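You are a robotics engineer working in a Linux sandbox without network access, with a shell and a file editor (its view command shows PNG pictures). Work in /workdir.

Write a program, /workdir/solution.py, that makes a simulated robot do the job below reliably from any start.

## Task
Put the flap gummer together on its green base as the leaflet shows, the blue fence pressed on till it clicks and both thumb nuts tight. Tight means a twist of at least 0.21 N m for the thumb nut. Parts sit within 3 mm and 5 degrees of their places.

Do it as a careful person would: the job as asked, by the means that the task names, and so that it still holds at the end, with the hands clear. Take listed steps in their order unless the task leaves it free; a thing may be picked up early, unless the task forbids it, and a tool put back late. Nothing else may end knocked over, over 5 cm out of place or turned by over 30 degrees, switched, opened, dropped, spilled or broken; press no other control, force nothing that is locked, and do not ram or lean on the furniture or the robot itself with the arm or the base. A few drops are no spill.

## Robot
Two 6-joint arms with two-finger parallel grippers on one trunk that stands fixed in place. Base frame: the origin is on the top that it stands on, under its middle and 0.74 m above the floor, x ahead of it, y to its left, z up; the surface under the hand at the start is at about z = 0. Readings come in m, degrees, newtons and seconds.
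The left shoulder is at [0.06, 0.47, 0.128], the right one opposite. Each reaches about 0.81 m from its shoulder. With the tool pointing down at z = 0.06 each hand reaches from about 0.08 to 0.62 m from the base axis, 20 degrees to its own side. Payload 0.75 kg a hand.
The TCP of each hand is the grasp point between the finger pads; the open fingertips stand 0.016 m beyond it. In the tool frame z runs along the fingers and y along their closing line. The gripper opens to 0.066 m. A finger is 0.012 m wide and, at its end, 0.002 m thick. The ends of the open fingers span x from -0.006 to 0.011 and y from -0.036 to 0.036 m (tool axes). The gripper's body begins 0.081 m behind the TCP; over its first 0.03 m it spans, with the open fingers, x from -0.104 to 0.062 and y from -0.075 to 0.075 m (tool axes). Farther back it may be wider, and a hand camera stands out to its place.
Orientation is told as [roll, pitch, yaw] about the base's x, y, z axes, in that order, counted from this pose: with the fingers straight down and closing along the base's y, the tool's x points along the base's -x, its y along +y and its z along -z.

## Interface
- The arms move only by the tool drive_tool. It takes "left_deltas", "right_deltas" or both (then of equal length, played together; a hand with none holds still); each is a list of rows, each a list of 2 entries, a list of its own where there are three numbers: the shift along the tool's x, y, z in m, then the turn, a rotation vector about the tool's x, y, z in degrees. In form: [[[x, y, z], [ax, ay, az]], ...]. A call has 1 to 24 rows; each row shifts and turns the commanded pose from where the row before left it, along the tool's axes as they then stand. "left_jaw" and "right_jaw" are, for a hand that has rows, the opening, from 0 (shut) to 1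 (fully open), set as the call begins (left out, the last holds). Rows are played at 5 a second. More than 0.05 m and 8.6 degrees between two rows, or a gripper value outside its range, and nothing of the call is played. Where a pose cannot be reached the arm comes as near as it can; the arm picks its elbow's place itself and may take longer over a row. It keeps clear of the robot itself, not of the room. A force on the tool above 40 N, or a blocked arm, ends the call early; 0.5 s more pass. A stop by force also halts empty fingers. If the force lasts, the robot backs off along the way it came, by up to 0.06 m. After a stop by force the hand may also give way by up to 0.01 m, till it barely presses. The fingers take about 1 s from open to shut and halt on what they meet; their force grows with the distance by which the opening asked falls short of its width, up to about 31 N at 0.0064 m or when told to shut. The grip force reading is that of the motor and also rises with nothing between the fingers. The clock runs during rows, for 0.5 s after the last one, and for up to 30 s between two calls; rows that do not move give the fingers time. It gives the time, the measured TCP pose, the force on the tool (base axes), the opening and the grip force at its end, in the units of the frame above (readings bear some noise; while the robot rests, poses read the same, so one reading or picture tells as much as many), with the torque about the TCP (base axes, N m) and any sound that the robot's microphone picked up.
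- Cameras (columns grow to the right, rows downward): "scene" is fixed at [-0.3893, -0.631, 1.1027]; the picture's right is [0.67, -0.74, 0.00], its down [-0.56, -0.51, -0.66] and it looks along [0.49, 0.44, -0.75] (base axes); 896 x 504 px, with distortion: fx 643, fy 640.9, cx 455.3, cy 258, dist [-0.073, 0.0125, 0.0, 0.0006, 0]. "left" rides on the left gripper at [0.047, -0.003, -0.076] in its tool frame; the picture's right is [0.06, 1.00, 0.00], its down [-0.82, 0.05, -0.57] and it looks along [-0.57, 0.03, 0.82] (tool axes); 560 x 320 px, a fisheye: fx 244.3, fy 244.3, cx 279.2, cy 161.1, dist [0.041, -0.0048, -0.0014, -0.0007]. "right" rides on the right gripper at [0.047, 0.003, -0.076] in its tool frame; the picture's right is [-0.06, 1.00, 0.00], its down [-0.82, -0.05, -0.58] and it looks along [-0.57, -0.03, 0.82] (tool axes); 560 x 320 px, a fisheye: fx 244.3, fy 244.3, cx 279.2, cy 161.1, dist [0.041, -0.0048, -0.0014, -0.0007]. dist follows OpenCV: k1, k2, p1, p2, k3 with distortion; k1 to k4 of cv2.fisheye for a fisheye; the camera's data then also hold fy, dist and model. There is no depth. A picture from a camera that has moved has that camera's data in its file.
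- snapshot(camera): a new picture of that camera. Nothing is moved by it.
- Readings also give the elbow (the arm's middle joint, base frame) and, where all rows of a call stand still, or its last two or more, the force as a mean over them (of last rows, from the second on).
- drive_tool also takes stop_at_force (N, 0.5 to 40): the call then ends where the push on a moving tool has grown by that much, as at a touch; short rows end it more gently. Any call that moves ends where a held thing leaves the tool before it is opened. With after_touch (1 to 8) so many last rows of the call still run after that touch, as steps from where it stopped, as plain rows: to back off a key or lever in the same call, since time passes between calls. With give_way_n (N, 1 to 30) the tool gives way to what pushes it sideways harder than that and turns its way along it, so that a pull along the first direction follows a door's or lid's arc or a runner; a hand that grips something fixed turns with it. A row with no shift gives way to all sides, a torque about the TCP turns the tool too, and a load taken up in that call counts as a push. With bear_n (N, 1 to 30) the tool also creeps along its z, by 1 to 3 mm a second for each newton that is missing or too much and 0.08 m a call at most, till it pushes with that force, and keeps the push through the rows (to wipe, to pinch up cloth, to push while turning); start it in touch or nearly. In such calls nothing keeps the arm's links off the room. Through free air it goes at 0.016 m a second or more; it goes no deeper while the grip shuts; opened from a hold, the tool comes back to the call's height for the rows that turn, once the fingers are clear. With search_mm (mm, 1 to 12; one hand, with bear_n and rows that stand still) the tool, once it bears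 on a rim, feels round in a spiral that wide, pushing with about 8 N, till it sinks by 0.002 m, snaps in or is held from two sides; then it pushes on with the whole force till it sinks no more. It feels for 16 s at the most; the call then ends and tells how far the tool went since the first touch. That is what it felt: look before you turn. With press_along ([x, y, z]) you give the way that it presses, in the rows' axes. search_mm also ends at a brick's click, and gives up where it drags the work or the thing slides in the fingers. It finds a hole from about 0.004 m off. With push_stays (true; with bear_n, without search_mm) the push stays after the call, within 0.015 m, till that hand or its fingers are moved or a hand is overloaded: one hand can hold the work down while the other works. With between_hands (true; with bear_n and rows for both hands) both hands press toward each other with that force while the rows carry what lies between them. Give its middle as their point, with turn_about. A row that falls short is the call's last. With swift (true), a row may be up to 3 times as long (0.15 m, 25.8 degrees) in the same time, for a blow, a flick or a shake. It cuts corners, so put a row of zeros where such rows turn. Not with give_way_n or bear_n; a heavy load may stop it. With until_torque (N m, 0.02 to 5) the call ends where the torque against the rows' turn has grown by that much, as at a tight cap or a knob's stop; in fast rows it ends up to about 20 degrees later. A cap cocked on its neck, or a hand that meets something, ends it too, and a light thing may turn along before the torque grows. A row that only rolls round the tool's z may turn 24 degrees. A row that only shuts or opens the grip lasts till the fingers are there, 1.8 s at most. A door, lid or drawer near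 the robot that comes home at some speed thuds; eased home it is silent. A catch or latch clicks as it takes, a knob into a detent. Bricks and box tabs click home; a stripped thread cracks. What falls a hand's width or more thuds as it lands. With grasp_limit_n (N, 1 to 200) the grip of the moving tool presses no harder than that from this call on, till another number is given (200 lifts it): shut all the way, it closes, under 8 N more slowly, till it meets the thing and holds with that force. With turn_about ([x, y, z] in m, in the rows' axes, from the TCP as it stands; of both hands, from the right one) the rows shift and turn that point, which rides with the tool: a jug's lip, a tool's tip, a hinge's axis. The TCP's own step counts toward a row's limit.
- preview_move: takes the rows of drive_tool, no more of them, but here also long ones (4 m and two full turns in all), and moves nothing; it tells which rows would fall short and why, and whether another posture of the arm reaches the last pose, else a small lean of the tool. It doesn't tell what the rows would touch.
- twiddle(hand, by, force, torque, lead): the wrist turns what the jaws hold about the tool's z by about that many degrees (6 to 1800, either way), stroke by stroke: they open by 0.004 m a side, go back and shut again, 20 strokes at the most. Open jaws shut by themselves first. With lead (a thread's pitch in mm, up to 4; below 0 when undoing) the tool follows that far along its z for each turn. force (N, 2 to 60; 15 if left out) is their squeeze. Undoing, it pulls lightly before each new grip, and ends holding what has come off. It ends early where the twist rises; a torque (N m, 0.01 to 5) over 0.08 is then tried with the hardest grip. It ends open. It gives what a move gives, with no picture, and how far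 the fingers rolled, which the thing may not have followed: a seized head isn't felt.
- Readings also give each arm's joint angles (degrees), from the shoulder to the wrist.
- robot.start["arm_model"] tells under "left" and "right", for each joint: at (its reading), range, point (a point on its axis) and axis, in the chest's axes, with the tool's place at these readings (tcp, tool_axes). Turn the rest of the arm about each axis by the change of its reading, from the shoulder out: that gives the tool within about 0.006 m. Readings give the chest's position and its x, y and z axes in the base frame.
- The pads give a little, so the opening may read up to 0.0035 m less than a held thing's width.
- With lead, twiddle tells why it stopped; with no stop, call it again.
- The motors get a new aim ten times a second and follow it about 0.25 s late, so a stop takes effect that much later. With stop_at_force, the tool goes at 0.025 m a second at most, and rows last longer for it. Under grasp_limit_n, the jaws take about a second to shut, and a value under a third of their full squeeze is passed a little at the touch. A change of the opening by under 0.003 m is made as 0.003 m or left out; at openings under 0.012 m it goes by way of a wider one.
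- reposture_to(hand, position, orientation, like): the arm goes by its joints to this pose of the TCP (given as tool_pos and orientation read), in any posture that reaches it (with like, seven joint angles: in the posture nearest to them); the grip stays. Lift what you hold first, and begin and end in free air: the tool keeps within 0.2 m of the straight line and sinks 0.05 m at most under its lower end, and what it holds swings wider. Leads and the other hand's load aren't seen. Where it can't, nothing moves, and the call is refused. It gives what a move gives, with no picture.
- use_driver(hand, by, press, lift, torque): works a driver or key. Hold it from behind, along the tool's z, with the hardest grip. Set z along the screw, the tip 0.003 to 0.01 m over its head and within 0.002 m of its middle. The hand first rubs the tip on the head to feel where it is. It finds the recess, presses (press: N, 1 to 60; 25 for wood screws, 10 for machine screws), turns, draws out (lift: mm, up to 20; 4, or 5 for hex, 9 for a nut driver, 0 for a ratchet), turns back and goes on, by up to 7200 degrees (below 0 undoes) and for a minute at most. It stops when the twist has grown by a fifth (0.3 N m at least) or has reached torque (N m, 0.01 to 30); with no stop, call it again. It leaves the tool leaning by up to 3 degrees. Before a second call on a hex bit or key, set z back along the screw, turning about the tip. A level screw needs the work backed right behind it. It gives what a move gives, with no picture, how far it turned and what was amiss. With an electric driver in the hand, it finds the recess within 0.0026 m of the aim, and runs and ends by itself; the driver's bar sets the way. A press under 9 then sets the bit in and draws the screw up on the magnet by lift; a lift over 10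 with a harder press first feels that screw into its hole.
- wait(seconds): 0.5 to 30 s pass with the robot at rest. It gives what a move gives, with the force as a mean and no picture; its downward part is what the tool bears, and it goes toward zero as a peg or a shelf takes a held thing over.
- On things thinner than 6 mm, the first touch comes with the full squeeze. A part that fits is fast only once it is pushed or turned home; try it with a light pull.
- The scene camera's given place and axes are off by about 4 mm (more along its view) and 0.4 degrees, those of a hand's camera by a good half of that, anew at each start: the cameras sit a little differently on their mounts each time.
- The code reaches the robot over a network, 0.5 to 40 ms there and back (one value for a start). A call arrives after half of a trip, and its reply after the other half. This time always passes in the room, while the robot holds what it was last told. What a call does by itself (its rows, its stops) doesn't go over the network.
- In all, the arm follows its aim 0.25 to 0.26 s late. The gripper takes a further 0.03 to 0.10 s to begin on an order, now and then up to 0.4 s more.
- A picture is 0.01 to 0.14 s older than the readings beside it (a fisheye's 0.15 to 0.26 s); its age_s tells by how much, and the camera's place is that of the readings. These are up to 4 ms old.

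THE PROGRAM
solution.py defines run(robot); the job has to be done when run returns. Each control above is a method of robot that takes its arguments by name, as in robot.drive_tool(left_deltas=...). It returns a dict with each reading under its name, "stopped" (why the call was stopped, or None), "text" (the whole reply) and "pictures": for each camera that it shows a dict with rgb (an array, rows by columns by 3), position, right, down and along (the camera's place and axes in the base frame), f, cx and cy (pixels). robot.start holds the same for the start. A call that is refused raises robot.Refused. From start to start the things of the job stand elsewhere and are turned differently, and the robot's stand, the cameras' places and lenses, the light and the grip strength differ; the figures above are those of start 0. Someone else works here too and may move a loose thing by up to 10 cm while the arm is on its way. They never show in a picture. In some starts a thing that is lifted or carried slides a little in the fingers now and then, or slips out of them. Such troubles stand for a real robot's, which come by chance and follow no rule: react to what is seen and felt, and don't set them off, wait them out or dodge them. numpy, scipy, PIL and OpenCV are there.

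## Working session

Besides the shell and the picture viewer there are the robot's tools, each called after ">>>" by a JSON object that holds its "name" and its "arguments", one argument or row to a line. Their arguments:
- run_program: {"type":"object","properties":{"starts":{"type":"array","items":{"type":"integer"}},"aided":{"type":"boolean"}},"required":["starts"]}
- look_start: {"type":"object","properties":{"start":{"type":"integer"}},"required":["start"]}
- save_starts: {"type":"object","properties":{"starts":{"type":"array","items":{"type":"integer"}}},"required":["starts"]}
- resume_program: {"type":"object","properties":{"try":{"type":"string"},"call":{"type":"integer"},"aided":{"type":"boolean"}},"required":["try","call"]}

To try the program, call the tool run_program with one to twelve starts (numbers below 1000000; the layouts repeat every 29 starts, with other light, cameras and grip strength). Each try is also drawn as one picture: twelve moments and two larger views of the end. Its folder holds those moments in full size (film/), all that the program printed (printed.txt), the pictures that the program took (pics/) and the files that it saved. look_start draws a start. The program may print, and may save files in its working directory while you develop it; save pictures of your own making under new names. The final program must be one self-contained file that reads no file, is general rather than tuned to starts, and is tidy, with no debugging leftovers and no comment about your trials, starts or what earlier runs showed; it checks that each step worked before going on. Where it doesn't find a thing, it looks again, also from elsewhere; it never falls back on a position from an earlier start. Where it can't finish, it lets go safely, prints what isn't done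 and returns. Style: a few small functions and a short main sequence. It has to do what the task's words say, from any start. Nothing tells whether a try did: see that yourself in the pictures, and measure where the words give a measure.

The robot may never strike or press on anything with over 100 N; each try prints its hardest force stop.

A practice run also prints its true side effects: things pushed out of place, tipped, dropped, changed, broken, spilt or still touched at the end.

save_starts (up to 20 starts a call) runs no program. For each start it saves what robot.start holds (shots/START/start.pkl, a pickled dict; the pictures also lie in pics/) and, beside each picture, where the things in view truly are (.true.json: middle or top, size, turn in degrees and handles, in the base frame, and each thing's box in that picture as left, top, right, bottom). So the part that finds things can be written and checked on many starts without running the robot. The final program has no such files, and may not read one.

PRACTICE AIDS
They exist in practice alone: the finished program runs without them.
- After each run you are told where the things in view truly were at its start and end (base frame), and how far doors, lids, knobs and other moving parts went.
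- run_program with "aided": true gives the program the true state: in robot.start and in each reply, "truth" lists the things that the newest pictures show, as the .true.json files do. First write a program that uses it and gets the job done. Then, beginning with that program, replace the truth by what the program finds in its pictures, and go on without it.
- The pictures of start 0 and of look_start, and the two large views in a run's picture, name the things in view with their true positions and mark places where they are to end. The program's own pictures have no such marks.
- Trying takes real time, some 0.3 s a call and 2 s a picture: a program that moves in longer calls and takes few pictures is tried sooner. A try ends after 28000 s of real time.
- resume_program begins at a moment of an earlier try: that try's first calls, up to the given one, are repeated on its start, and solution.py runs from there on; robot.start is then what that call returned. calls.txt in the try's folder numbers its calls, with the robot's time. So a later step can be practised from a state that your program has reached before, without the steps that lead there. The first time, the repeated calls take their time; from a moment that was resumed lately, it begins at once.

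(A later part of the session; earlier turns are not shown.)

```bash
cd /workdir && wc -l src/*.py && cat build.sh && cat src/a_geometry.py src/b_parts.py
```

```text
  191 src/a_geometry.py
  168 src/b_parts.py
  323 src/c_vision.py
  281 src/d_arm.py
   62 src/e_room.py
  254 src/f_bench.py
  192 src/g_plan.py
  425 src/h_handling.py
 1896 total
#!/bin/sh
cd /workdir
if [ "$1" = final ]; then cat src/*.py | grep -v '# dev$' > solution.py; else cat src/*.py spy.py "$@" > solution.py; fi
python -c "import ast;ast.parse(open('/workdir/solution.py').read())"
from contextlib import suppress
from functools import cached_property, lru_cache

import cv2
import numpy as np
from scipy.optimize import least_squares
from scipy.sparse.csgraph import dijkstra
from scipy.spatial.transform import Rotation

MM = 1e-3
DEG = np.pi / 180
UP = np.array([0.0, 0.0, 1.0])
DOWN = np.diag([-1.0, 1.0, -1.0, 1.0])
inv = np.linalg.inv
norm = np.linalg.norm


class Trouble(Exception):
    """Something did not go as it should."""


# ---------------------------------------------------------------- poses

def pose(shift=(0, 0, 0), turn=(0, 0, 0)):
    """A 4 x 4 pose from a shift and a rotation vector."""
    T = np.eye(4)
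    T[:3, :3] = cv2.Rodrigues(np.array(turn, float))[0]
    T[:3, 3] = shift
    return T


def flat(x=0.0, y=0.0, z=0.0, yaw=0.0):
    return pose((x, y, z), (0, 0, yaw))


def tilted(roll=0.0, lean=0.0):
    return pose(turn=(roll * DEG, lean * DEG, 0))


def raised(T, height):
    return flat(z=height) @ T


def step(d):
    return pose(d[:3], d[3:])


def vector(T):
    """Shift and rotation vector of a pose, as six numbers."""
    return np.concatenate([T[..., :3, 3], Rotation.from_matrix(T[..., :3, :3]).as_rotvec()], -1)


def apply(T, points):
    return points @ T[:3, :3].T + T[:3, 3]


def unit(v):
    return v / np.maximum(norm(v, axis=-1, keepdims=True), 1e-12)


def heading(T):
    return np.arctan2(T[1, 0], T[0, 0])


def alike(A, B, shift, turn):
    """Whether two poses agree, as seen from above, to so many mm and degrees."""
    return norm(A[:2, 3] - B[:2, 3]) < shift * MM and np.cos(heading(A) - heading(B)) > np.cos(turn * DEG)


# ---------------------------------------------------------------- shapes

def box(x0, x1, y0, y1, z0, z1, colour):
    ring = np.array([[x0, y0], [x1, y0], [x1, y1], [x0, y1]], float)
    return np.c_[ring, [z0] * 4], np.c_[ring, [z1] * 4], colour


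def slab(length, width, z0, z1, colour):
    return box(-length / 2, length / 2, -width / 2, width / 2, z0, z1, colour)


def rod(x, y, z0, z1, r, colour, r1=None):
    """An upright cylinder or cone."""
    a = np.linspace(0, 2 * np.pi, 24 if r > 6 else 16, endpoint=False)
    ring = np.c_[np.cos(a), np.sin(a)] * (1 + 3.3 / len(a) ** 2)
    return np.c_[ring * r + [x, y], a * 0 + z0], np.c_[ring * (r1 or r) + [x, y], a * 0 + z1], colour


def drum(x0, x1, r, colour):
    """A cylinder that lies along x."""
    low, high, _ = rod(0, 0, x0, x1, r, colour)
    return low[:, [2, 0, 1]], high[:, [2, 0, 1]], colour


def holes(x, z, r):
    """Two holes through a part of height z, at x and -x."""
    return [rod(at, 0, -0.05, z + 0.05, r, 'hole') for at in {x, -x}]


class Shape:
    """Convex solids, each given in mm by two rings of corners and a colour. Unless faceted, only its outline shows."""

    def __init__(self, *solids, faceted=True):
        self.solids, self.faceted = solids, faceted
        normals, offsets, ends, sides, self.first, owner = [], [], [], [], [], []
        for index, (low, high, _) in enumerate(solids):
            low, high = np.array(low) * MM, np.array(high) * MM
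            n, k = len(low), len(owner)
            i = np.arange(n)
            j = np.roll(i, -1)
            caps = [np.cross(r - r[0], r[j] - r[0]).sum(0) for r in (low, high)]
            facing = unit(np.vstack([np.cross(high[j] - low, high - low[j]), caps]))
            middles = np.vstack([(low + high + low[j] + high[j]) / 4, low.mean(0), high.mean(0)])
            facing *= np.sign(((middles - middles[-2:].mean(0)) * facing).sum(1))[:, None]
            normals.append(facing)
            offsets.append((middles * facing).sum(1))
            ends.append(np.stack([np.vstack([low, high, low]), np.vstack([low[j], high[j], high])], 1))
            sides.append(k + np.c_[np.r_[i, i, i], np.r_[i * 0 + n, i * 0 + n + 1, np.roll(i, 1)]])
            self.first.append(k)
            owner += [index] * (n + 2)
        self.normals, self.offsets = np.vstack(normals), np.concatenate(offsets)
        self.ends, self.sides, self.owner = np.vstack(ends), np.vstack(sides), np.array(owner)
        self.colours = [solid[2] for solid in solids]
        self.bores = np.array(self.colours) == 'hole'
        self.crease = self.normals[self.sides].prod(1).sum(1) < 0.8
        self.low, self.high = self.ends.min((0, 1)), self.ends.max((0, 1))
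        corners = [np.vstack(solid[:2]) * MM for solid in solids if solid[2] != 'hole']
        self.boxes = np.array([[c.min(0), c.max(0)] for c in corners])

    def cast(self, eye, rays, pierced):
        """Distance along each ray to the shape (inf for a miss), and the face that it meets. Pierced, its holes are open."""
        depth, face = np.full(len(rays), np.inf), np.zeros(len(rays), int)
        rays = np.where(abs(rays) < 1e-9, 1e-9, rays)
        bounds = (np.array([self.low, self.high]) - eye)[:, None] / rays
        near = np.flatnonzero(bounds.min(0).max(1) < bounds.max(0).min(1))
        slope = (rays[near] @ self.normals.T).astype(np.float32) + np.float32(1e-12)
        t = (self.offsets - self.normals @ eye).astype(np.float32) / slope
        entering = np.where(slope < 0, t, -np.inf)
        enter = np.maximum.reduceat(entering, self.first, axis=1)
        leave = np.minimum.reduceat(np.where(slope > 0, t, np.inf), self.first, axis=1)
        enter[(enter > leave) | (enter < 0)] = np.inf
        first = enter.argmin(1)[:, None]
        out = np.take_along_axis(leave, first, 1)
        wall = np.where((enter < out) & (leave > out), out, np.inf).min(1)
        depth[near] = np.where(self.bores[first[:, 0]] & pierced, wall, enter.min(1))
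        face[near] = np.where(self.owner == first, entering, -np.inf).argmax(1)
        return depth, face

    def outline(self, eye):
        """Numbers of the edges that can show from this eye: creases and silhouettes."""
        front = (self.normals @ eye > self.offsets)[self.sides]
        bore = self.bores[self.owner[self.sides[:, 0]]]
        return np.flatnonzero((self.crease & (front.any(1) | bore)) | ((front[:, 0] != front[:, 1]) & ~bore))

    def resting(self, R):
        """The pose in which the shape, turned by R, lies on the table about the origin, and the shape as it lies so."""
        corners = apply(R, self.ends[:, 0])
        T = pose((corners.min(0) + corners.max(0) * [1, 1, 0]) / [-2, -2, -1]) @ R
        solids = [(*(apply(T, np.array(ring) * MM) / MM for ring in rings), colour) for *rings, colour in self.solids]
        return T, Shape(*solids, faceted=self.faceted)

    def slanted(self, R):
        """The pose of the shape when it is tipped by R about an edge of its foot."""
        foot = np.where(R[2, :3] < 0, self.high, self.low) * [1, 1, 0]
        return pose(foot) @ R @ pose(-foot)

    @cached_property
    def dots(self):
        """Points that fill the shape's boxes."""
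        grids = [np.meshgrid(*(np.linspace(a, b, int((b - a) / 0.02) + 2) for a, b in zip(*ends))) for ends in self.boxes]
        return np.vstack([np.stack(grid, -1).reshape(-1, 3) for grid in grids])


class Thing:
    """A shape at a place, to be given a berth of pad."""

    def __init__(self, shape, T, pad=0.0):
        self.shape, self.pose, self.pad = shape, T, pad


def clearance(balls, radii, things, most=0.04):
    """The least gap between each set of balls and some things."""
    points, radii = balls.reshape(-1, 3).astype(np.float32), np.broadcast_to(radii, balls.shape[:-1]).ravel()
    gap = np.full(len(points), most)
    for thing in things:
        shape, local = thing.shape, apply(inv(thing.pose).astype(np.float32), points)
        x, y, z = np.maximum(np.float32(shape.low) - local, local - np.float32(shape.high)).T
        near = np.flatnonzero(np.maximum(np.maximum(x, y), z) < radii + thing.pad + gap)
        out = np.maximum(shape.boxes[:, 0] - local[near, None], local[near, None] - shape.boxes[:, 1])
        distance = (norm(np.maximum(out, 0), axis=-1) + np.minimum(out.max(-1), 0)).min(1)
        gap[near] = np.minimum(gap[near], distance - radii[near] - thing.pad)
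    return gap.reshape(balls.shape[:-1]).min(-1)


# ---------------------------------------------------------------- the kit

# Red, green and blue against the table; how far an edge can be relied on; how much hue and brightness vary.
COLOURS = {
    'table': (1.0, 1.0, 1.0, 1.0, 0.02, 0.5), 'hole': (0.22, 0.21, 0.21, 0.9, 0.1, 1.0),
    'green': (0.34, 0.46, 0.48, 1.0, 0.045, 0.6), 'white': (1.12, 1.15, 1.24, 0.8, 0.022, 0.35),
    'black': (0.32, 0.34, 0.39, 1.0, 0.05, 0.7), 'blue': (0.4, 0.58, 1.0, 1.0, 0.12, 0.9),
    'brass': (0.95, 0.77, 0.33, 1.0, 0.11, 0.9), 'red': (0.88, 0.37, 0.36, 1.0, 0.08, 0.7),
    'brown': (0.75, 0.55, 0.41, 1.0, 0.04, 0.5), 'grey': (0.7, 0.76, 0.89, 0.9, 0.028, 0.45),
    'alloy': (1.13, 1.19, 1.35, 0.5, 0.028, 0.45), 'steel': (0.9, 0.93, 1.0, 0.2, 0.1, 1.0),
    'wood': (1.0, 0.82, 0.68, 0.9, 0.04, 0.5), 'finger': (0.24, 0.24, 0.27, 0.99, 0.1, 1.0),
}
SHADED_TABLE = (0.82, 0.82, 0.82, 1.0)
BOTH = (1, -1)
LEANS = (0, *(s * lean for lean in (6, 13, 20, 27, 34, 41, 48, 54) for s in BOTH))


def finger_shape(width):
    solids = []
    for s in BOTH:
        y = s * (width / 2 / MM + np.array([0, 0.8, 4.2, 26.9, 6.1, 24.2]))
        solids.append(([(8.3, y[0], 16), (8.3, y[1], 16), (-1.6, y[1], 16), (-1.6, y[0], 16)],
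                       [(20.7, y[2], -45), (20.7, y[3], -45), (-19, y[3], -45), (-19, y[2], -45)], 'finger'))
        low, high, _ = drum(y[4], y[5], 9.75, 'finger')
        solids.append((*(ring[:, [1, 0, 2]] + [18.2, 0, -51.2] for ring in (low, high)), 'finger'))
        solids.append(box(-21, 22, y[2] + s, y[5], -80, -45, 'finger'))
    return Shape(*solids, faceted=False)


def pin(x, y, z0, z1):
    return rod(x, y, z0, z1 - 2, 4, 'steel'), rod(x, y, z1 - 2, z1, 4, 'steel', 2.5)


def base_shape():
    solids = [slab(174.7, 198.4, 0, 12, 'green')]
    for s in BOTH:
        solids += [box(-12, 12, s * 98, s * 122, 0, 8, 'green'), box(-11.5, 11.5, s * 51.3, s * 54.3, 12, 16.5, 'green'),
                   *pin(19, s * 72, 12, 129), *pin(-19, s * 72, 12, 100)]
        for t in BOTH:
            solids += [rod(t * 60, s * 40, 12, 52, 7.8, 'green'), *pin(t * 60, s * 40, 52, 61),
                       box(t * 27.5, t * 30.5, s * 22, s * 40, 12, 16.5, 'green')]
    return Shape(*solids)


def pan_shape():
    corners = [(s * x, t * y) for s, t in ((1, 1), (-1, 1), (-1, -1), (1, -1))
               for x, y in ((50, 21.5), (48.7, 24.7), (45.5, 26))[::s * t]]
    return Shape((np.c_[corners, [0] * 12], np.c_[corners, [22] * 12], 'brass'), faceted=False)


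def block_shape():
    cheeks = [box(s * 4.3, s * 28, -9, 9, 27.5, 36.5, 'white') for s in BOTH]
    for _, top, _ in cheeks:
        top[[0, 3], 0] *= 1.55
    return Shape(slab(56, 18, 0, 27.5, 'white'), *cheeks, *holes(19, 36.5, 4.6))


def roller_shape(colour, radius, *more):
    axles = [drum(s * a, s * b, r, 'steel') for s in BOTH for a, b, r in ((40, 83, 4), (58.4, 61.6, 6.6))]
    return Shape(drum(-40, 40, radius, colour), *axles, *more, faceted=False)


def grip_pose(x, depth, across, roll, lean, yaw, off_axis=3):
    """The tool's pose on a part, with the fingertips reaching down to a height; in mm and degrees."""
    height = depth + 6 * np.cos(lean * DEG) + 5 * abs(np.sin(lean * DEG)) + 31 * abs(np.sin(roll * DEG))
    return (flat(x * MM, 0, height * MM, across * DEG) @ tilted(roll) @ tilted(lean=lean) @ flat(yaw=yaw * DEG)
            @ DOWN @ pose((-off_axis * MM, 0, -10 * MM)))


class Kind:
    """A kind of part, in mm. Its frame has x along it and lies in its underside; a roller's lies on its axis.

    face: length, width and height of what shows from above. holes: their distance from the middle.
    depth: how low the fingertips go. along: where they may, the best place first.
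    ends: place, depth and width of grips along its length. symmetry: in how many turns it looks the same.
    mark: the core of what tells one end from the other. steep: how far the hand best leans as it grips.
    """

    def __init__(self, name, count, shape, face, depth=0, along=(0,), ends=(), holes=None, symmetry=2, mark=None, steep=0):
        self.name, self.count, self.shape, self.holes, self.symmetry, self.mark = name, count, shape, holes, symmetry, mark
        self.face, self.colour, self.rise = np.array(face) * MM, shape.colours[0], max(-shape.boxes[0, 0, 2], 0)
        self.rolls, self.upright, self.attitudes = self.rise > MM, self, [self]
        width = 2 * (self.rise if self.rolls else shape.high[1]) / MM
        rolls = (0, -13, 13, -26, 26, -39, 39) if self.rolls else (0,)
        self.turns = np.array([tilted(roll) @ flat(yaw=2 * np.pi * k / symmetry) for roll in rolls for k in range(symmetry)])
        self.turn_merit = -(np.repeat(rolls, symmetry) / 20) ** 2
        places = [(x, depth, 0, 0, width) for x in along] + [(x, low, 90, 0, span) for x, low, span in ends]
        places += [(x, 0.5, 0, roll, width) for x in along for roll in (-7.5, -4, 4, 7.5) if face[0] > 120]
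        places += [(s * 72, -6, 0, 0, 8) for s in BOTH if self.rolls and not mark]
        x, depth, across, roll, width, lean, yaw = np.array([(*at, lean, yaw) for at in places for lean in LEANS for yaw in (0, 180)]).T
        self.grips = np.array([grip_pose(*row, 3 if symmetry < 3 else 1) for row in zip(x, depth, across, roll, lean, yaw)])
        self.widths = width * MM
        self.merit = -np.where(across, 2 + abs(x) / 5, 0 if steep else (abs(x - along[0]) / 15) ** 1.5)
        self.merit -= ((abs(lean) - steep) / 13) ** 2 + abs(roll) + 10 * (self.rolls & (abs(x) > 40))
        self.seating = np.flatnonzero((across == 0) & (roll == 0) & (abs(x) < 35) & (abs(lean) <= (30 if symmetry < 3 else 0)))


class Tipped(Kind):
    """A kind as it may lie after a fall, turned by a roll and a lean; let go at one of the slants, it falls right or nearer to it."""

    def __init__(self, kind, turn, slants, *grips, **more):
        T, shape = kind.shape.resting(tilted(*turn))
        holes = kind.holes if T[2, 2] < -0.5 else None
        super().__init__(kind.name, kind.count, shape, abs(T[:3, :3]).round() @ kind.face / MM, *grips, holes=holes, **more)
        self.upright, self.rightings = kind, np.array([kind.shape.slanted(tilted(*slant)) @ inv(T) for slant in slants])
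        kind.attitudes.append(self)


WIDE = (0, -15, 15, -30, 30, -45, 45, -58, 58)
BASE = Kind('base', 1, base_shape(), (175, 198, 12))
POSTS = Shape(*(box(-24, 24, s * 66, s * 78, 0, 129, 'steel') for s in BOTH))
REST = Kind('roller rest', 1, Shape(slab(164, 120, 0, 6, 'wood'), *(box(s * 67, s * 77, -60, 60, 6, 34, 'wood') for s in BOTH)),
            (164, 120, 6))
PAN = Kind('paste pan', 1, pan_shape(), (100, 52, 14), 13, (0, -12, 12, -24, 24, -36, 36), [(49, 7, 2), (-49, 7, 2)])
BLOCK = Kind('bearing block', 4, block_shape(), (56, 18, 36.5), 25, (16, 11), [(0, 17, 56)], 19)
GUMMER = Kind('gumming roller', 1, roller_shape('brass', 18, drum(87, 100, 21, 'black')), (80, 36, 22), -3.5,
              (5, -8, 18, -20, 30), symmetry=1, mark=Shape(drum(92, 95, 13, 'black')))
RUBBER = Kind('rubber roller', 1, roller_shape('red', 18), (80, 36, 22), -7, WIDE[:5])
FEED = Kind('feed board', 1, Shape(slab(140, 48, 0, 10, 'brown'), *holes(40, 10, 4.5), *(rod(58, s * 13, 10, 20, 3, 'steel') for s in BOTH)),
            (140, 48, 10), 2, WIDE, holes=40, symmetry=1, mark=Shape(*(rod(58, s * 13, 13, 17, 1, 'steel') for s in BOTH)))
DELIVERY = Kind('delivery board', 1, Shape(slab(140, 48, 0, 10, 'grey'), *holes(40, 10, 4.5)), (140, 48, 10), 2, WIDE, holes=40)
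FENCE = Kind('paper fence', 1, Shape(slab(44, 14, 0, 16, 'blue'), *holes(13, 16, 3.4)), (44, 14, 16), 4, (0,), [(0, 4, 44)], 13)
CAP = Kind('bearing cap', 2, Shape(slab(56, 18, 0, 16, 'black'), *holes(19, 16, 4.6)), (56, 18, 16), 3.5, (14, 7), [(0, 3.5, 56)], 19)
BAR = Kind('tie bar', 1, Shape(slab(176, 24, 0, 10, 'alloy'), *holes(72, 10, 4.5)), (176, 24, 10), 2, WIDE, holes=72)
NUT = Kind('thumb nut', 2, Shape(rod(0, 0, 3.6, 15, 15.15, 'brass'), rod(0, 0, 0, 3.6, 8, 'brass'), *holes(0, 15, 4.15), faceted=False),
           (27, 27, 15), 3.5, holes=0, symmetry=12)
KINDS = (GUMMER, RUBBER, PAN, FEED, DELIVERY, BAR, BLOCK, CAP, FENCE, NUT, REST)
TIPPED = (
    Tipped(FEED, (0, 175.5), [(0, s * slant) for s in BOTH for slant in (50, 65)], 2, (-52, 52), symmetry=1, steep=50),
    Tipped(BAR, (90, 0), [(58, 0)], 12, WIDE[:5]),
    Tipped(BLOCK, (90, 0), [(0, 0), (10, 0)], 3, ends=[(0, 3, 56)], symmetry=1, steep=45),
    Tipped(BLOCK, (0, 90), [(0, 0), (0, 15)], 25, symmetry=1, steep=45),
    Tipped(BLOCK, (180, 0), [(90, 0), (105, 0)], 12, ends=[(0, 12, 56)], steep=45),
    Tipped(CAP, (90, 0), [(0, 0), (20, 0)], 3, ends=[(0, 3, 56)], steep=40),
    Tipped(FENCE, (90, 0), [(0, 0), (15, 0)], 2, ends=[(0, 2, 44)], steep=40),
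    Tipped(NUT, (0, 180), [(0, 65)], 2, symmetry=12, steep=54),
)


class Seat:
    """A part's place on the base, in mm and degrees.

    entry: how far above it the part first meets its guides. stop: where it stops by itself.
    aside: how far it is drawn along y as it goes down, to pass a roller's collar.
    shun: the arm that gives way outward as it pushes there, and so would tip the board.
    """

    def __init__(self, kind, x, y, z, yaw, entry, stop=0, aside=0, shun=None):
        self.kind, self.pose, self.entry, self.stop = kind, flat(x * MM, y * MM, z * MM, yaw * DEG), entry * MM, stop * MM
        self.aim, self.shun = flat(0, aside * MM, self.stop), shun
        self.hover = max(self.entry + 0.025, (0.145 if kind.rolls else 0.09) - z * MM)


LEAFLET = (
    Seat(PAN, 0, 0, 12, 90, 5),
    *(Seat(BLOCK, 0, s * 72, 12, 0, 117) for s in BOTH),
    Seat(GUMMER, 0, 0.4, 43.5, -90, 12),
    Seat(FEED, -60, 0, 52, 90, 9),
    Seat(DELIVERY, 60, 0, 52, 90, 9),
    Seat(FENCE, -60, 58, 62, 0, 10, 3, shun='right'),
    *(Seat(BLOCK, 0, s * 72, 48.5, 0, 80.5, aside=s * 3) for s in BOTH),
    Seat(RUBBER, 0, 0, 80, 90, 12),
    *(Seat(CAP, 0, s * 72, 85, 0, 44, aside=s * 2) for s in BOTH),
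    Seat(BAR, 19, 0, 101, 90, 28),
    *(Seat(NUT, 19, s * 72, 111, 0, 18, 7) for s in BOTH),
)
```

```bash
cd /workdir && cat src/c_vision.py
```

```text
# ---------------------------------------------------------------- pictures

class View:
    """A picture, scaled so that the table reads (1, 1, 1), with its camera and what hides parts of it."""

    def __init__(self, picture, camera, hiding=()):
        self.pose, self.hiding = camera, list(hiding)
        self.focal = np.array([picture['f'], picture['fy']])
        self.centre = np.array([picture['cx'], picture['cy']])
        self.dist, self.fisheye = np.array(picture['dist'], float), picture['model'] == 'fisheye'
        self.rgb, self.range = picture['rgb'], 0.6 if self.fisheye else 3.0
        self.size = np.array(self.rgb.shape[1::-1])
        self.image = self.rgb.astype(np.float32) / self.table_colour()

    def lens(self, square):
        k = self.dist if self.fisheye else np.r_[self.dist[[0, 1, 4]], 0]
        return 1 + square * (k[0] + square * (k[1] + square * (k[2] + square * k[3])))

    def project(self, points):
        """Pixels of points in the room."""
        X = (points - self.pose[:3, 3]) @ self.pose[:3, :3]
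        r = np.hypot(X[..., 0], X[..., 1]) + 1e-9
        off_axis = np.minimum(np.arctan2(r, X[..., 2]), 1.5 if self.fisheye else 1.0)
        a = off_axis if self.fisheye else np.tan(off_axis)
        return X[..., :2] * (a * self.lens(a * a) / r)[..., None] * self.focal + self.centre

    def rays(self, pixels):
        m = (pixels - self.centre) / self.focal
        a = r = norm(m, axis=-1) + 1e-9
        for _ in range(4):
            a = r / self.lens(np.minimum(a * a, 2.2))
        a = a if self.fisheye else np.arctan(a)
        return np.concatenate([m * (np.sin(a) / r)[..., None], np.cos(a)[..., None]], -1) @ self.pose[:3, :3].T

    def ground(self, pixels, z=0.0):
        """Where the rays of these pixels meet the level z."""
        rays, eye = self.rays(pixels), self.pose[:3, 3]
        return eye + rays * ((z - eye[2]) / np.minimum(rays[..., 2], -0.02))[..., None]

    def inside(self, pixels, margin=3):
        within = ((pixels >= margin) & (pixels < self.size - 1 - margin)).all(-1)
        return within & (norm(pixels - self.centre, axis=-1) < 276 - margin) if self.fisheye else within

    def grid(self, gap):
        return np.stack(np.meshgrid(*(np.arange(0, n, gap) for n in self.size)), -1)

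    def table_colour(self):
        """The commonest tint among the light pixels; those count most that look at the middle of the table."""
        rgb = self.rgb[::4, ::4].reshape(-1, 3).astype(np.float32) + 1
        x, y, _ = self.ground(self.grid(4)).reshape(-1, 3).T
        light = rgb[:, 1] > 0.62 * np.percentile(rgb[:, 1], 92)
        rgb, weight = rgb[light], 1 / (1 + ((x[light] - 0.25) / 0.25) ** 4 + (y[light] / 0.5) ** 4)
        tints = np.log(rgb / rgb[:, 1:2])
        near = norm(tints - tints[::len(tints) // 100 + 1, None], axis=-1) < 0.04
        return np.median(rgb[near[(near @ weight).argmax()]], axis=0)

    @cached_property
    def clear(self):
        """Which pixels show the room, and not the fingers or the lens's rim."""
        pixels = self.grid(4).astype(float) + 1.5
        hidden = self.trace(self.rays(pixels).reshape(-1, 3), self.hiding)[1].reshape(pixels.shape[:2]) >= 0
        hidden = cv2.dilate((hidden | ~self.inside(pixels, 0)).astype(np.uint8), np.ones((3, 3)))
        return cv2.resize(1 - hidden, tuple(self.size), interpolation=cv2.INTER_NEAREST).astype(np.float32)

    @lru_cache(maxsize=6)
    def slope(self, blur):
        """Colour gradients along the columns and rows, scaled to the height of a step."""
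        soft = cv2.GaussianBlur(self.image, (0, 0), blur) * np.float32(np.hypot(blur, 1.3) * 2.5 / 8)
        return np.stack([cv2.Sobel(soft, -1, 1, 0), cv2.Sobel(soft, -1, 0, 1)], 2)

    def trace(self, rays, bodies):
        """For each ray: the distance to the nearest body, that body's number, its colour and its normal."""
        depth, which = np.full(len(rays), np.inf), np.full(len(rays), -1)
        colour, normal = np.tile(SHADED_TABLE, (len(rays), 1)), np.tile(UP, (len(rays), 1))
        for index, (shape, T) in enumerate(bodies):
            d, face = shape.cast(apply(inv(T), self.pose[:3, 3]), rays @ T[:3, :3], T[2, 3] > 0.02)
            hit = d < depth
            depth[hit], which[hit] = d[hit], index
            colour[hit] = np.array([COLOURS[name][:4] for name in shape.colours])[shape.owner[face[hit]]]
            normal[hit] = shape.normals[face[hit]] @ T[:3, :3].T if shape.faceted else UP
        colour[:, :3] *= 0.68 + 0.32 * normal[:, 2:]
        return depth, which, colour, normal


class Edges:
    """Points along the visible edges of some bodies, with the step in colour to expect across each."""

    def __init__(self, view, bodies, around=(), gap=2.5, most=900):
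        eye = view.pose[:3, 3]
        ends = np.vstack([apply(T, shape.ends[shape.outline(apply(inv(T), eye))]) for shape, T in bodies])
        tips = view.project(ends)
        length = np.minimum(norm(tips[:, 1] - tips[:, 0], axis=1), 500)
        total = np.r_[0, np.cumsum(length)]
        marks = np.arange(gap / 2, total[-1], max(gap, total[-1] / most / 3))
        i = np.searchsorted(total, marks) - 1
        along = ends[i, 1] - ends[i, 0]
        points = ends[i, 0] + along * ((marks - total[i]) / length[i])[:, None]
        keep = view.inside(view.project(points))
        points, along = points[keep], along[keep]
        pixels = view.project(points)
        across = unit(view.project(points + 1e-3 * along) - pixels)[:, ::-1] * [1, -1]
        rays = view.rays(pixels + np.array([0, -1, 1])[:, None, None] * across).reshape(-1, 3)
        depth, which, colour, normal = (a.reshape(3, len(points), *a.shape[1:])
                                        for a in view.trace(rays, [*bodies, *around]))
        distance = norm(points - eye, axis=1)
        ours = (which >= 0) & (which < len(bodies))
        keep = (depth[0] > distance - 1.2 * MM) & ours[1:].any(0) & (ours | (depth > distance - 4 * MM)).all(0)
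        change = colour[2, :, :3] - colour[1, :, :3]
        keep &= (norm(change, axis=1) > 0.12) | ((normal[1] * normal[2]).sum(1) < 0.7)
        for margin in (-3, 3):
            keep[keep] = view.trace(view.rays(pixels[keep] + margin * across[keep]), view.hiding)[1] < 0
        self.points, self.pixels, self.across = points[keep], pixels[keep], across[keep]
        change = change[keep]
        self.expected = unit(change - 0.7 * change.mean(1, keepdims=True))
        self.height = (change * self.expected).sum(1)
        self.sure = np.minimum(self.height / 0.18, 1) * colour[1:, keep, 3].min(0)
        shaded = self.points[:, 2] < min(ends[..., 2].min() + 2.5 * MM, 9 * MM)
        self.weight = np.where(shaded, 0.25, 1.0) * (self.sure + 0.2)

    def response(self, steps):
        """How well measured colour steps (edge by sample by 3) fit the expected ones."""
        signed = (steps * self.expected[:, None]).sum(-1)
        return self.sure[:, None] * signed + (1 - self.sure[:, None]) * norm(steps, axis=-1)

    def motion(self, view, frame):
        """Pixel shifts of the points for each of the six small motions of a frame."""
        local = apply(inv(frame), self.points)
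        moved = [view.project(apply(frame @ step(d), local)) for d in np.eye(6) * 1e-5]
        return (np.stack(moved, -1) - self.pixels[..., None]) / 1e-5

    def match(self, view, reach):
        """Distance across each edge to the step that fits best, and that step's height."""
        offsets = np.arange(-reach - 0.5, reach + 0.51, 0.5)
        where = (self.pixels[:, None] + offsets[:, None] * self.across[:, None]).astype(np.float32)
        slopes = view.slope(0.8)
        steps = sum(cv2.remap(slopes[:, :, k], where, None, cv2.INTER_CUBIC) * self.across[:, k, None, None]
                    for k in (0, 1))
        g = np.maximum(self.response(steps), 0)
        before, here, after = g[:, :-2], g[:, 1:-1], g[:, 2:]
        peaks = ((here >= before) & (here > after)) * here
        best = (np.sqrt(peaks) * np.exp(-0.8 * (offsets[1:-1] / reach) ** 2)).argmax(1)
        fine = 0.25 * (before - after) / np.minimum(before - 2 * here + after, -1e-6)
        rows = np.arange(len(best))
        return offsets[1:-1][best] + np.clip(fine[rows, best], -0.3, 0.3), peaks[rows, best]


def spread(shift, turn):
    """The covariance of a pose that may be off by so many mm and degrees, about or along each axis."""
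    return np.diag(np.r_[np.ones(3) * shift * MM, np.ones(3) * turn * DEG] ** 2)


def seen_from(T, doubt):
    """The covariance of a frame's pose, turned into that of a frame that rides on it at T."""
    slopes = vector(inv(T) @ np.array([step(d) for d in np.eye(6) * 1e-4]) @ T).T / 1e-4
    return slopes @ doubt @ slopes.T


class Fit:
    """A fitted pose with its information matrix; how many edge points agree, what share of all, and of those across its x."""

    def __init__(self, T, information=np.zeros((6, 6)), agree=np.zeros(1), weights=1.0, crosswise=1.0):
        self.pose, self.information, self.count = T, information, agree.sum()
        self.share, self.ends = (np.sum(agree * w) / np.sum(w) for w in (weights, weights * (crosswise + 1e-3)))


def search_edges(view, edges, frame, doubt):
    """The small motion of a frame that lays the edges best on the picture, by sampling ever more narrowly."""
    random = np.random.default_rng(0)
    pick = np.sort(random.permutation(len(edges.points))[:260])
    motion, sure = edges.motion(view, frame)[pick], edges.sure[pick, None]
    height, across = edges.height[pick, None], edges.across[pick]
    mean, root = np.zeros(6), np.linalg.cholesky(doubt)
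    for count in (1500, 700, 400, 300, 300):
        blur = np.clip(np.median(norm(motion @ root, axis=(1, 2))) / 4, 1, 4).round()
        tries = np.vstack([mean, mean + random.normal(size=(count, 6)) @ root.T])
        at = edges.pixels[pick, :, None] + motion @ tries.T
        u, v = (np.clip(at[:, k] + 0.5, 0, view.size[k] - 1).astype(int) for k in (0, 1))
        steps = np.einsum('ptkc,pk->ptc', view.slope(blur)[v, u], across.astype(np.float32))
        signed = np.einsum('ptc,pc->pt', steps, edges.expected[pick])
        response = sure * signed + (1 - sure) * norm(steps, axis=-1)
        weight = np.sqrt(height + 0.1) * edges.weight[pick, None]
        score = (weight * np.tanh(1.5 * response / (height + 0.15))).sum(0) / weight.sum()
        score -= 0.004 * (tries @ inv(doubt) * tries).sum(1)
        best = tries[np.argsort(-score)[:count // 40]]
        mean = best[:3].mean(0)
        root = np.linalg.cholesky(0.9 * np.cov(best.T) + 0.1 * root @ root.T)
    return best[0]


def fit_pose(view, bodies, doubt, around=(), coarse=True):
    """Move bodies together till their edges lie on the picture. doubt: the covariance of the first one's pose."""
    first = frame = bodies[0][1]
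    for reach in ((None, 3.5, 2.5, 2.0) if coarse else (3.5, 2.5, 2.0)):
        edges = Edges(view, [(shape, frame @ inv(first) @ T) for shape, T in bodies], around)
        if len(edges.points) < 12:
            return Fit(first)
        if reach is None:
            frame = frame @ step(search_edges(view, edges, frame, doubt))
            continue
        offset, height = edges.match(view, reach)
        motion = edges.motion(view, frame)
        slope = np.einsum('pk,pkm->pm', edges.across, motion)
        weight, change = np.clip((height - 0.02) / 0.14, 0, 1) * edges.weight, np.zeros(6)
        prior, gone = inv(doubt), vector(inv(first) @ frame)
        for _ in range(8):
            robust = weight / (1 + ((offset - slope @ change) / (0.22 * reach)) ** 2)
            information = slope.T @ (slope * robust[:, None])
            change = np.linalg.solve(information + prior, slope.T @ (robust * offset) - prior @ gone)
        frame = frame @ step(change)
        agree = (abs(offset - slope @ change) < 1.0) & (height > 0.025 + 0.2 * edges.height * edges.sure)
        result = Fit(frame, information, agree, edges.weight, (slope[:, 0] / norm(motion[..., 0], axis=1)) ** 4)
    return result


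def likeness(image, name):
    """How well each pixel has a colour of the kit, from 0 to 1."""
    *colour, _, hue_range, light_range = COLOURS[name]
    total = image.sum(-1, keepdims=True) + 0.02
    hue = ((image / total - np.float32(colour) / sum(colour)) ** 2).sum(-1) / hue_range ** 2
    light = np.log(total[..., 0] / sum(colour)) ** 2 / light_range ** 2
    return 1 / (1 + (hue + light) ** 2)


def match_probes(probes, yaws, cell):
    """The best sum of probes (map, x, y, weight) about each cell of some maps, and the turn at which it comes."""
    pad = int(max(np.hypot(x, y) for _, x, y, _ in probes) / cell) + 2
    padded = {id(layer): np.pad(layer.astype(np.float32), pad) for layer, *_ in probes}
    h, w = probes[0][0].shape
    best, turn = np.zeros((2, h, w), np.float32)
    for yaw in yaws:
        score = np.zeros_like(best)
        for layer, x, y, weight in probes:
            j, i = (apply(flat(yaw=yaw), np.array([x, y, 0]))[:2] / cell).round().astype(int) + pad
            cv2.scaleAdd(padded[id(layer)][i:i + h, j:j + w], weight, score, score)
        turn[score > best], best = yaw, np.maximum(best, score)
    return best, turn


def spot(view, kind, middle, reach, most=4, covers=()):
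    """Likely poses, with scores, of a kind that lies within reach of a point, on its level: by its colour, outline and holes."""
    length, width, top = kind.face
    cell = max(2.5 * MM, width / 12 * (kind.holes is None))
    steps = np.arange(-reach - length / 2, reach + length / 2, cell)
    cells = np.stack(np.meshgrid(middle[0] + steps, middle[1] + steps, middle[2] + top), -1)[:, :, 0].astype(np.float32)
    pixels = view.project(cells).astype(np.float32)
    clear = view.clear.copy()
    for shape, T in covers:
        cv2.fillConvexPoly(clear, cv2.convexHull(view.project(apply(T, shape.ends[:72, 0])).astype(np.int32)), 0)
    seen = cv2.remap(clear, pixels, None, cv2.INTER_NEAREST) * (norm(cells - view.pose[:3, 3], axis=-1) < view.range)
    x, y, w, h = cv2.boundingRect(seen.astype(np.uint8))
    if min(w, h) < 8:
        return []
    cells, pixels, seen = (a[y:y + h, x:x + w] for a in (cells, pixels, seen))
    image = cv2.remap(view.image, pixels, None, cv2.INTER_LINEAR)
    like = (likeness(image, kind.colour) - 0.5) * seen
    face, rim = cv2.blur(like, (int(0.4 * width / cell) * 2 + 1,) * 2), cv2.blur(like, (3, 3))
    along, gap = np.linspace(-1, 1, int(length / width) + 1), 2.2 * cell
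    probes = [(face, a * (length - width) / 2, 0, 1 / len(along)) for a in along]
    probes += [(rim, a * length * 0.4, s * (width / 2 + gap), -0.1) for a in (-1, 0, 1) for s in BOTH]
    probes += [(rim, s * (length / 2 + gap), t * width / 4, -0.1) for s in BOTH for t in BOTH]
    if kind.holes is not None:
        grey = image.mean(-1) + 0.03
        dots = 1 - grey / cv2.morphologyEx(grey, cv2.MORPH_CLOSE, cv2.getStructuringElement(cv2.MORPH_ELLIPSE, (7, 7)))
        dots = np.minimum(cv2.GaussianBlur(dots * seen, (0, 0), 1.0), 0.4)
        probes += [(dots, s * kind.holes * MM, 0, 0.6) for s in BOTH]
    yaws = np.linspace(-0.1, 0.1, 5) if kind is BASE else np.arange(0, np.pi, 3.5 * cell / length)
    best, turn = match_probes(probes, yaws, cell)
    peaks = (best >= cv2.dilate(best, np.ones((9, 9)))) & (best > 0.3) & (norm(cells[..., :2] - middle[:2], axis=-1) < reach)
    found = sorted(zip(best[peaks], turn[peaks], cells[peaks]), key=lambda peak: -peak[0])[:most]
    return [(score, flat(*at[:2], middle[2] + kind.rise, yaw)) for score, yaw, at in found]


def showing(view, pixels, shape, T, around, name):
    """The picture at those of some pixels where a shape would show the colour of this name."""
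    pixels = pixels[view.inside(pixels)]
    _, which, colour, _ = view.trace(view.rays(pixels), [(shape, T), *around, *view.hiding])
    shown = (which == 0) & (norm(unit(colour[:, :3]) - unit(np.array(COLOURS[name][:3])), axis=1) < 1e-3)
    u, v = pixels[shown].round().astype(int).T
    return view.image[v, u]


def colour_match(view, kind, T, around):
    """How well the picture has a part's colour where the part would show."""
    corners = view.project(apply(T, kind.shape.ends[:, 0]))
    pixels = np.stack(np.meshgrid(*np.linspace(corners.min(0), corners.max(0), 40).T), -1).reshape(-1, 2)
    like = likeness(showing(view, pixels, kind.shape, T, around, kind.colour), kind.colour)
    return like.sum() / max(len(like), 12)


def marked(view, kind, T, around):
    """How surely the black knob or the steel pins at one end of a part show where they should: from -1 to 1."""
    core = kind.mark.ends[:, 0]
    red, green, blue = showing(view, view.project(apply(T, core)), kind.shape, T, around, kind.mark.colours[0]).T
    there, needed = green < np.minimum(0.48, 1.2 * red), 0.55
    if kind is FEED:
        beside = np.vstack([core * [1, 1, 0] + [0, s * 8 * MM, kind.face[2]] for s in BOTH])
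        board = showing(view, view.project(apply(T, beside)), kind.shape, T, around, kind.colour)
        there, needed = blue > max(0.73, 1.13 * np.median(np.r_[0.6, board[:, 2] / (board[:, 0] + 1e-3)])) * red, 0.22
    return np.clip(5 * (there - needed).sum(), -len(there), len(there)) / (len(there) + 0.3 * len(core))


def fit_part(view, kind, T, around=(), slide=4, depth=3, tilt=1):
    """Fit a part that lies near the pose T, and tell how well it has its colours."""
    doubt = spread([slide, slide, 1], [min(tilt, 2), tilt, 3.5])
    ray = unit(apply(inv(T), view.pose[:3, 3]))
    doubt[:3, :3] += np.outer(ray, ray) * (depth * MM / ray[2]) ** 2
    fit = fit_pose(view, [(kind.shape, T)], doubt, around)
    fit.colour = colour_match(view, kind, fit.pose, around)
    return fit


def fit_either_way(view, kind, T, around, *doubts):
    """Fit a part, and turn it round if its ends differ and show the other way round."""
    fit = fit_part(view, kind, T, around, *doubts)
    other = fit.pose @ flat(yaw=np.pi)
    if kind.symmetry > 1 or fit.share < 0.45:
        return fit
    if not kind.mark:
        other = fit_part(view, kind, other, around, *doubts)
        return other if other.share > fit.share + 0.04 else fit
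    turned = marked(view, kind, other, around) > marked(view, kind, fit.pose, around) + 0.3
    return fit_part(view, kind, other, around, *doubts) if turned else fit
```

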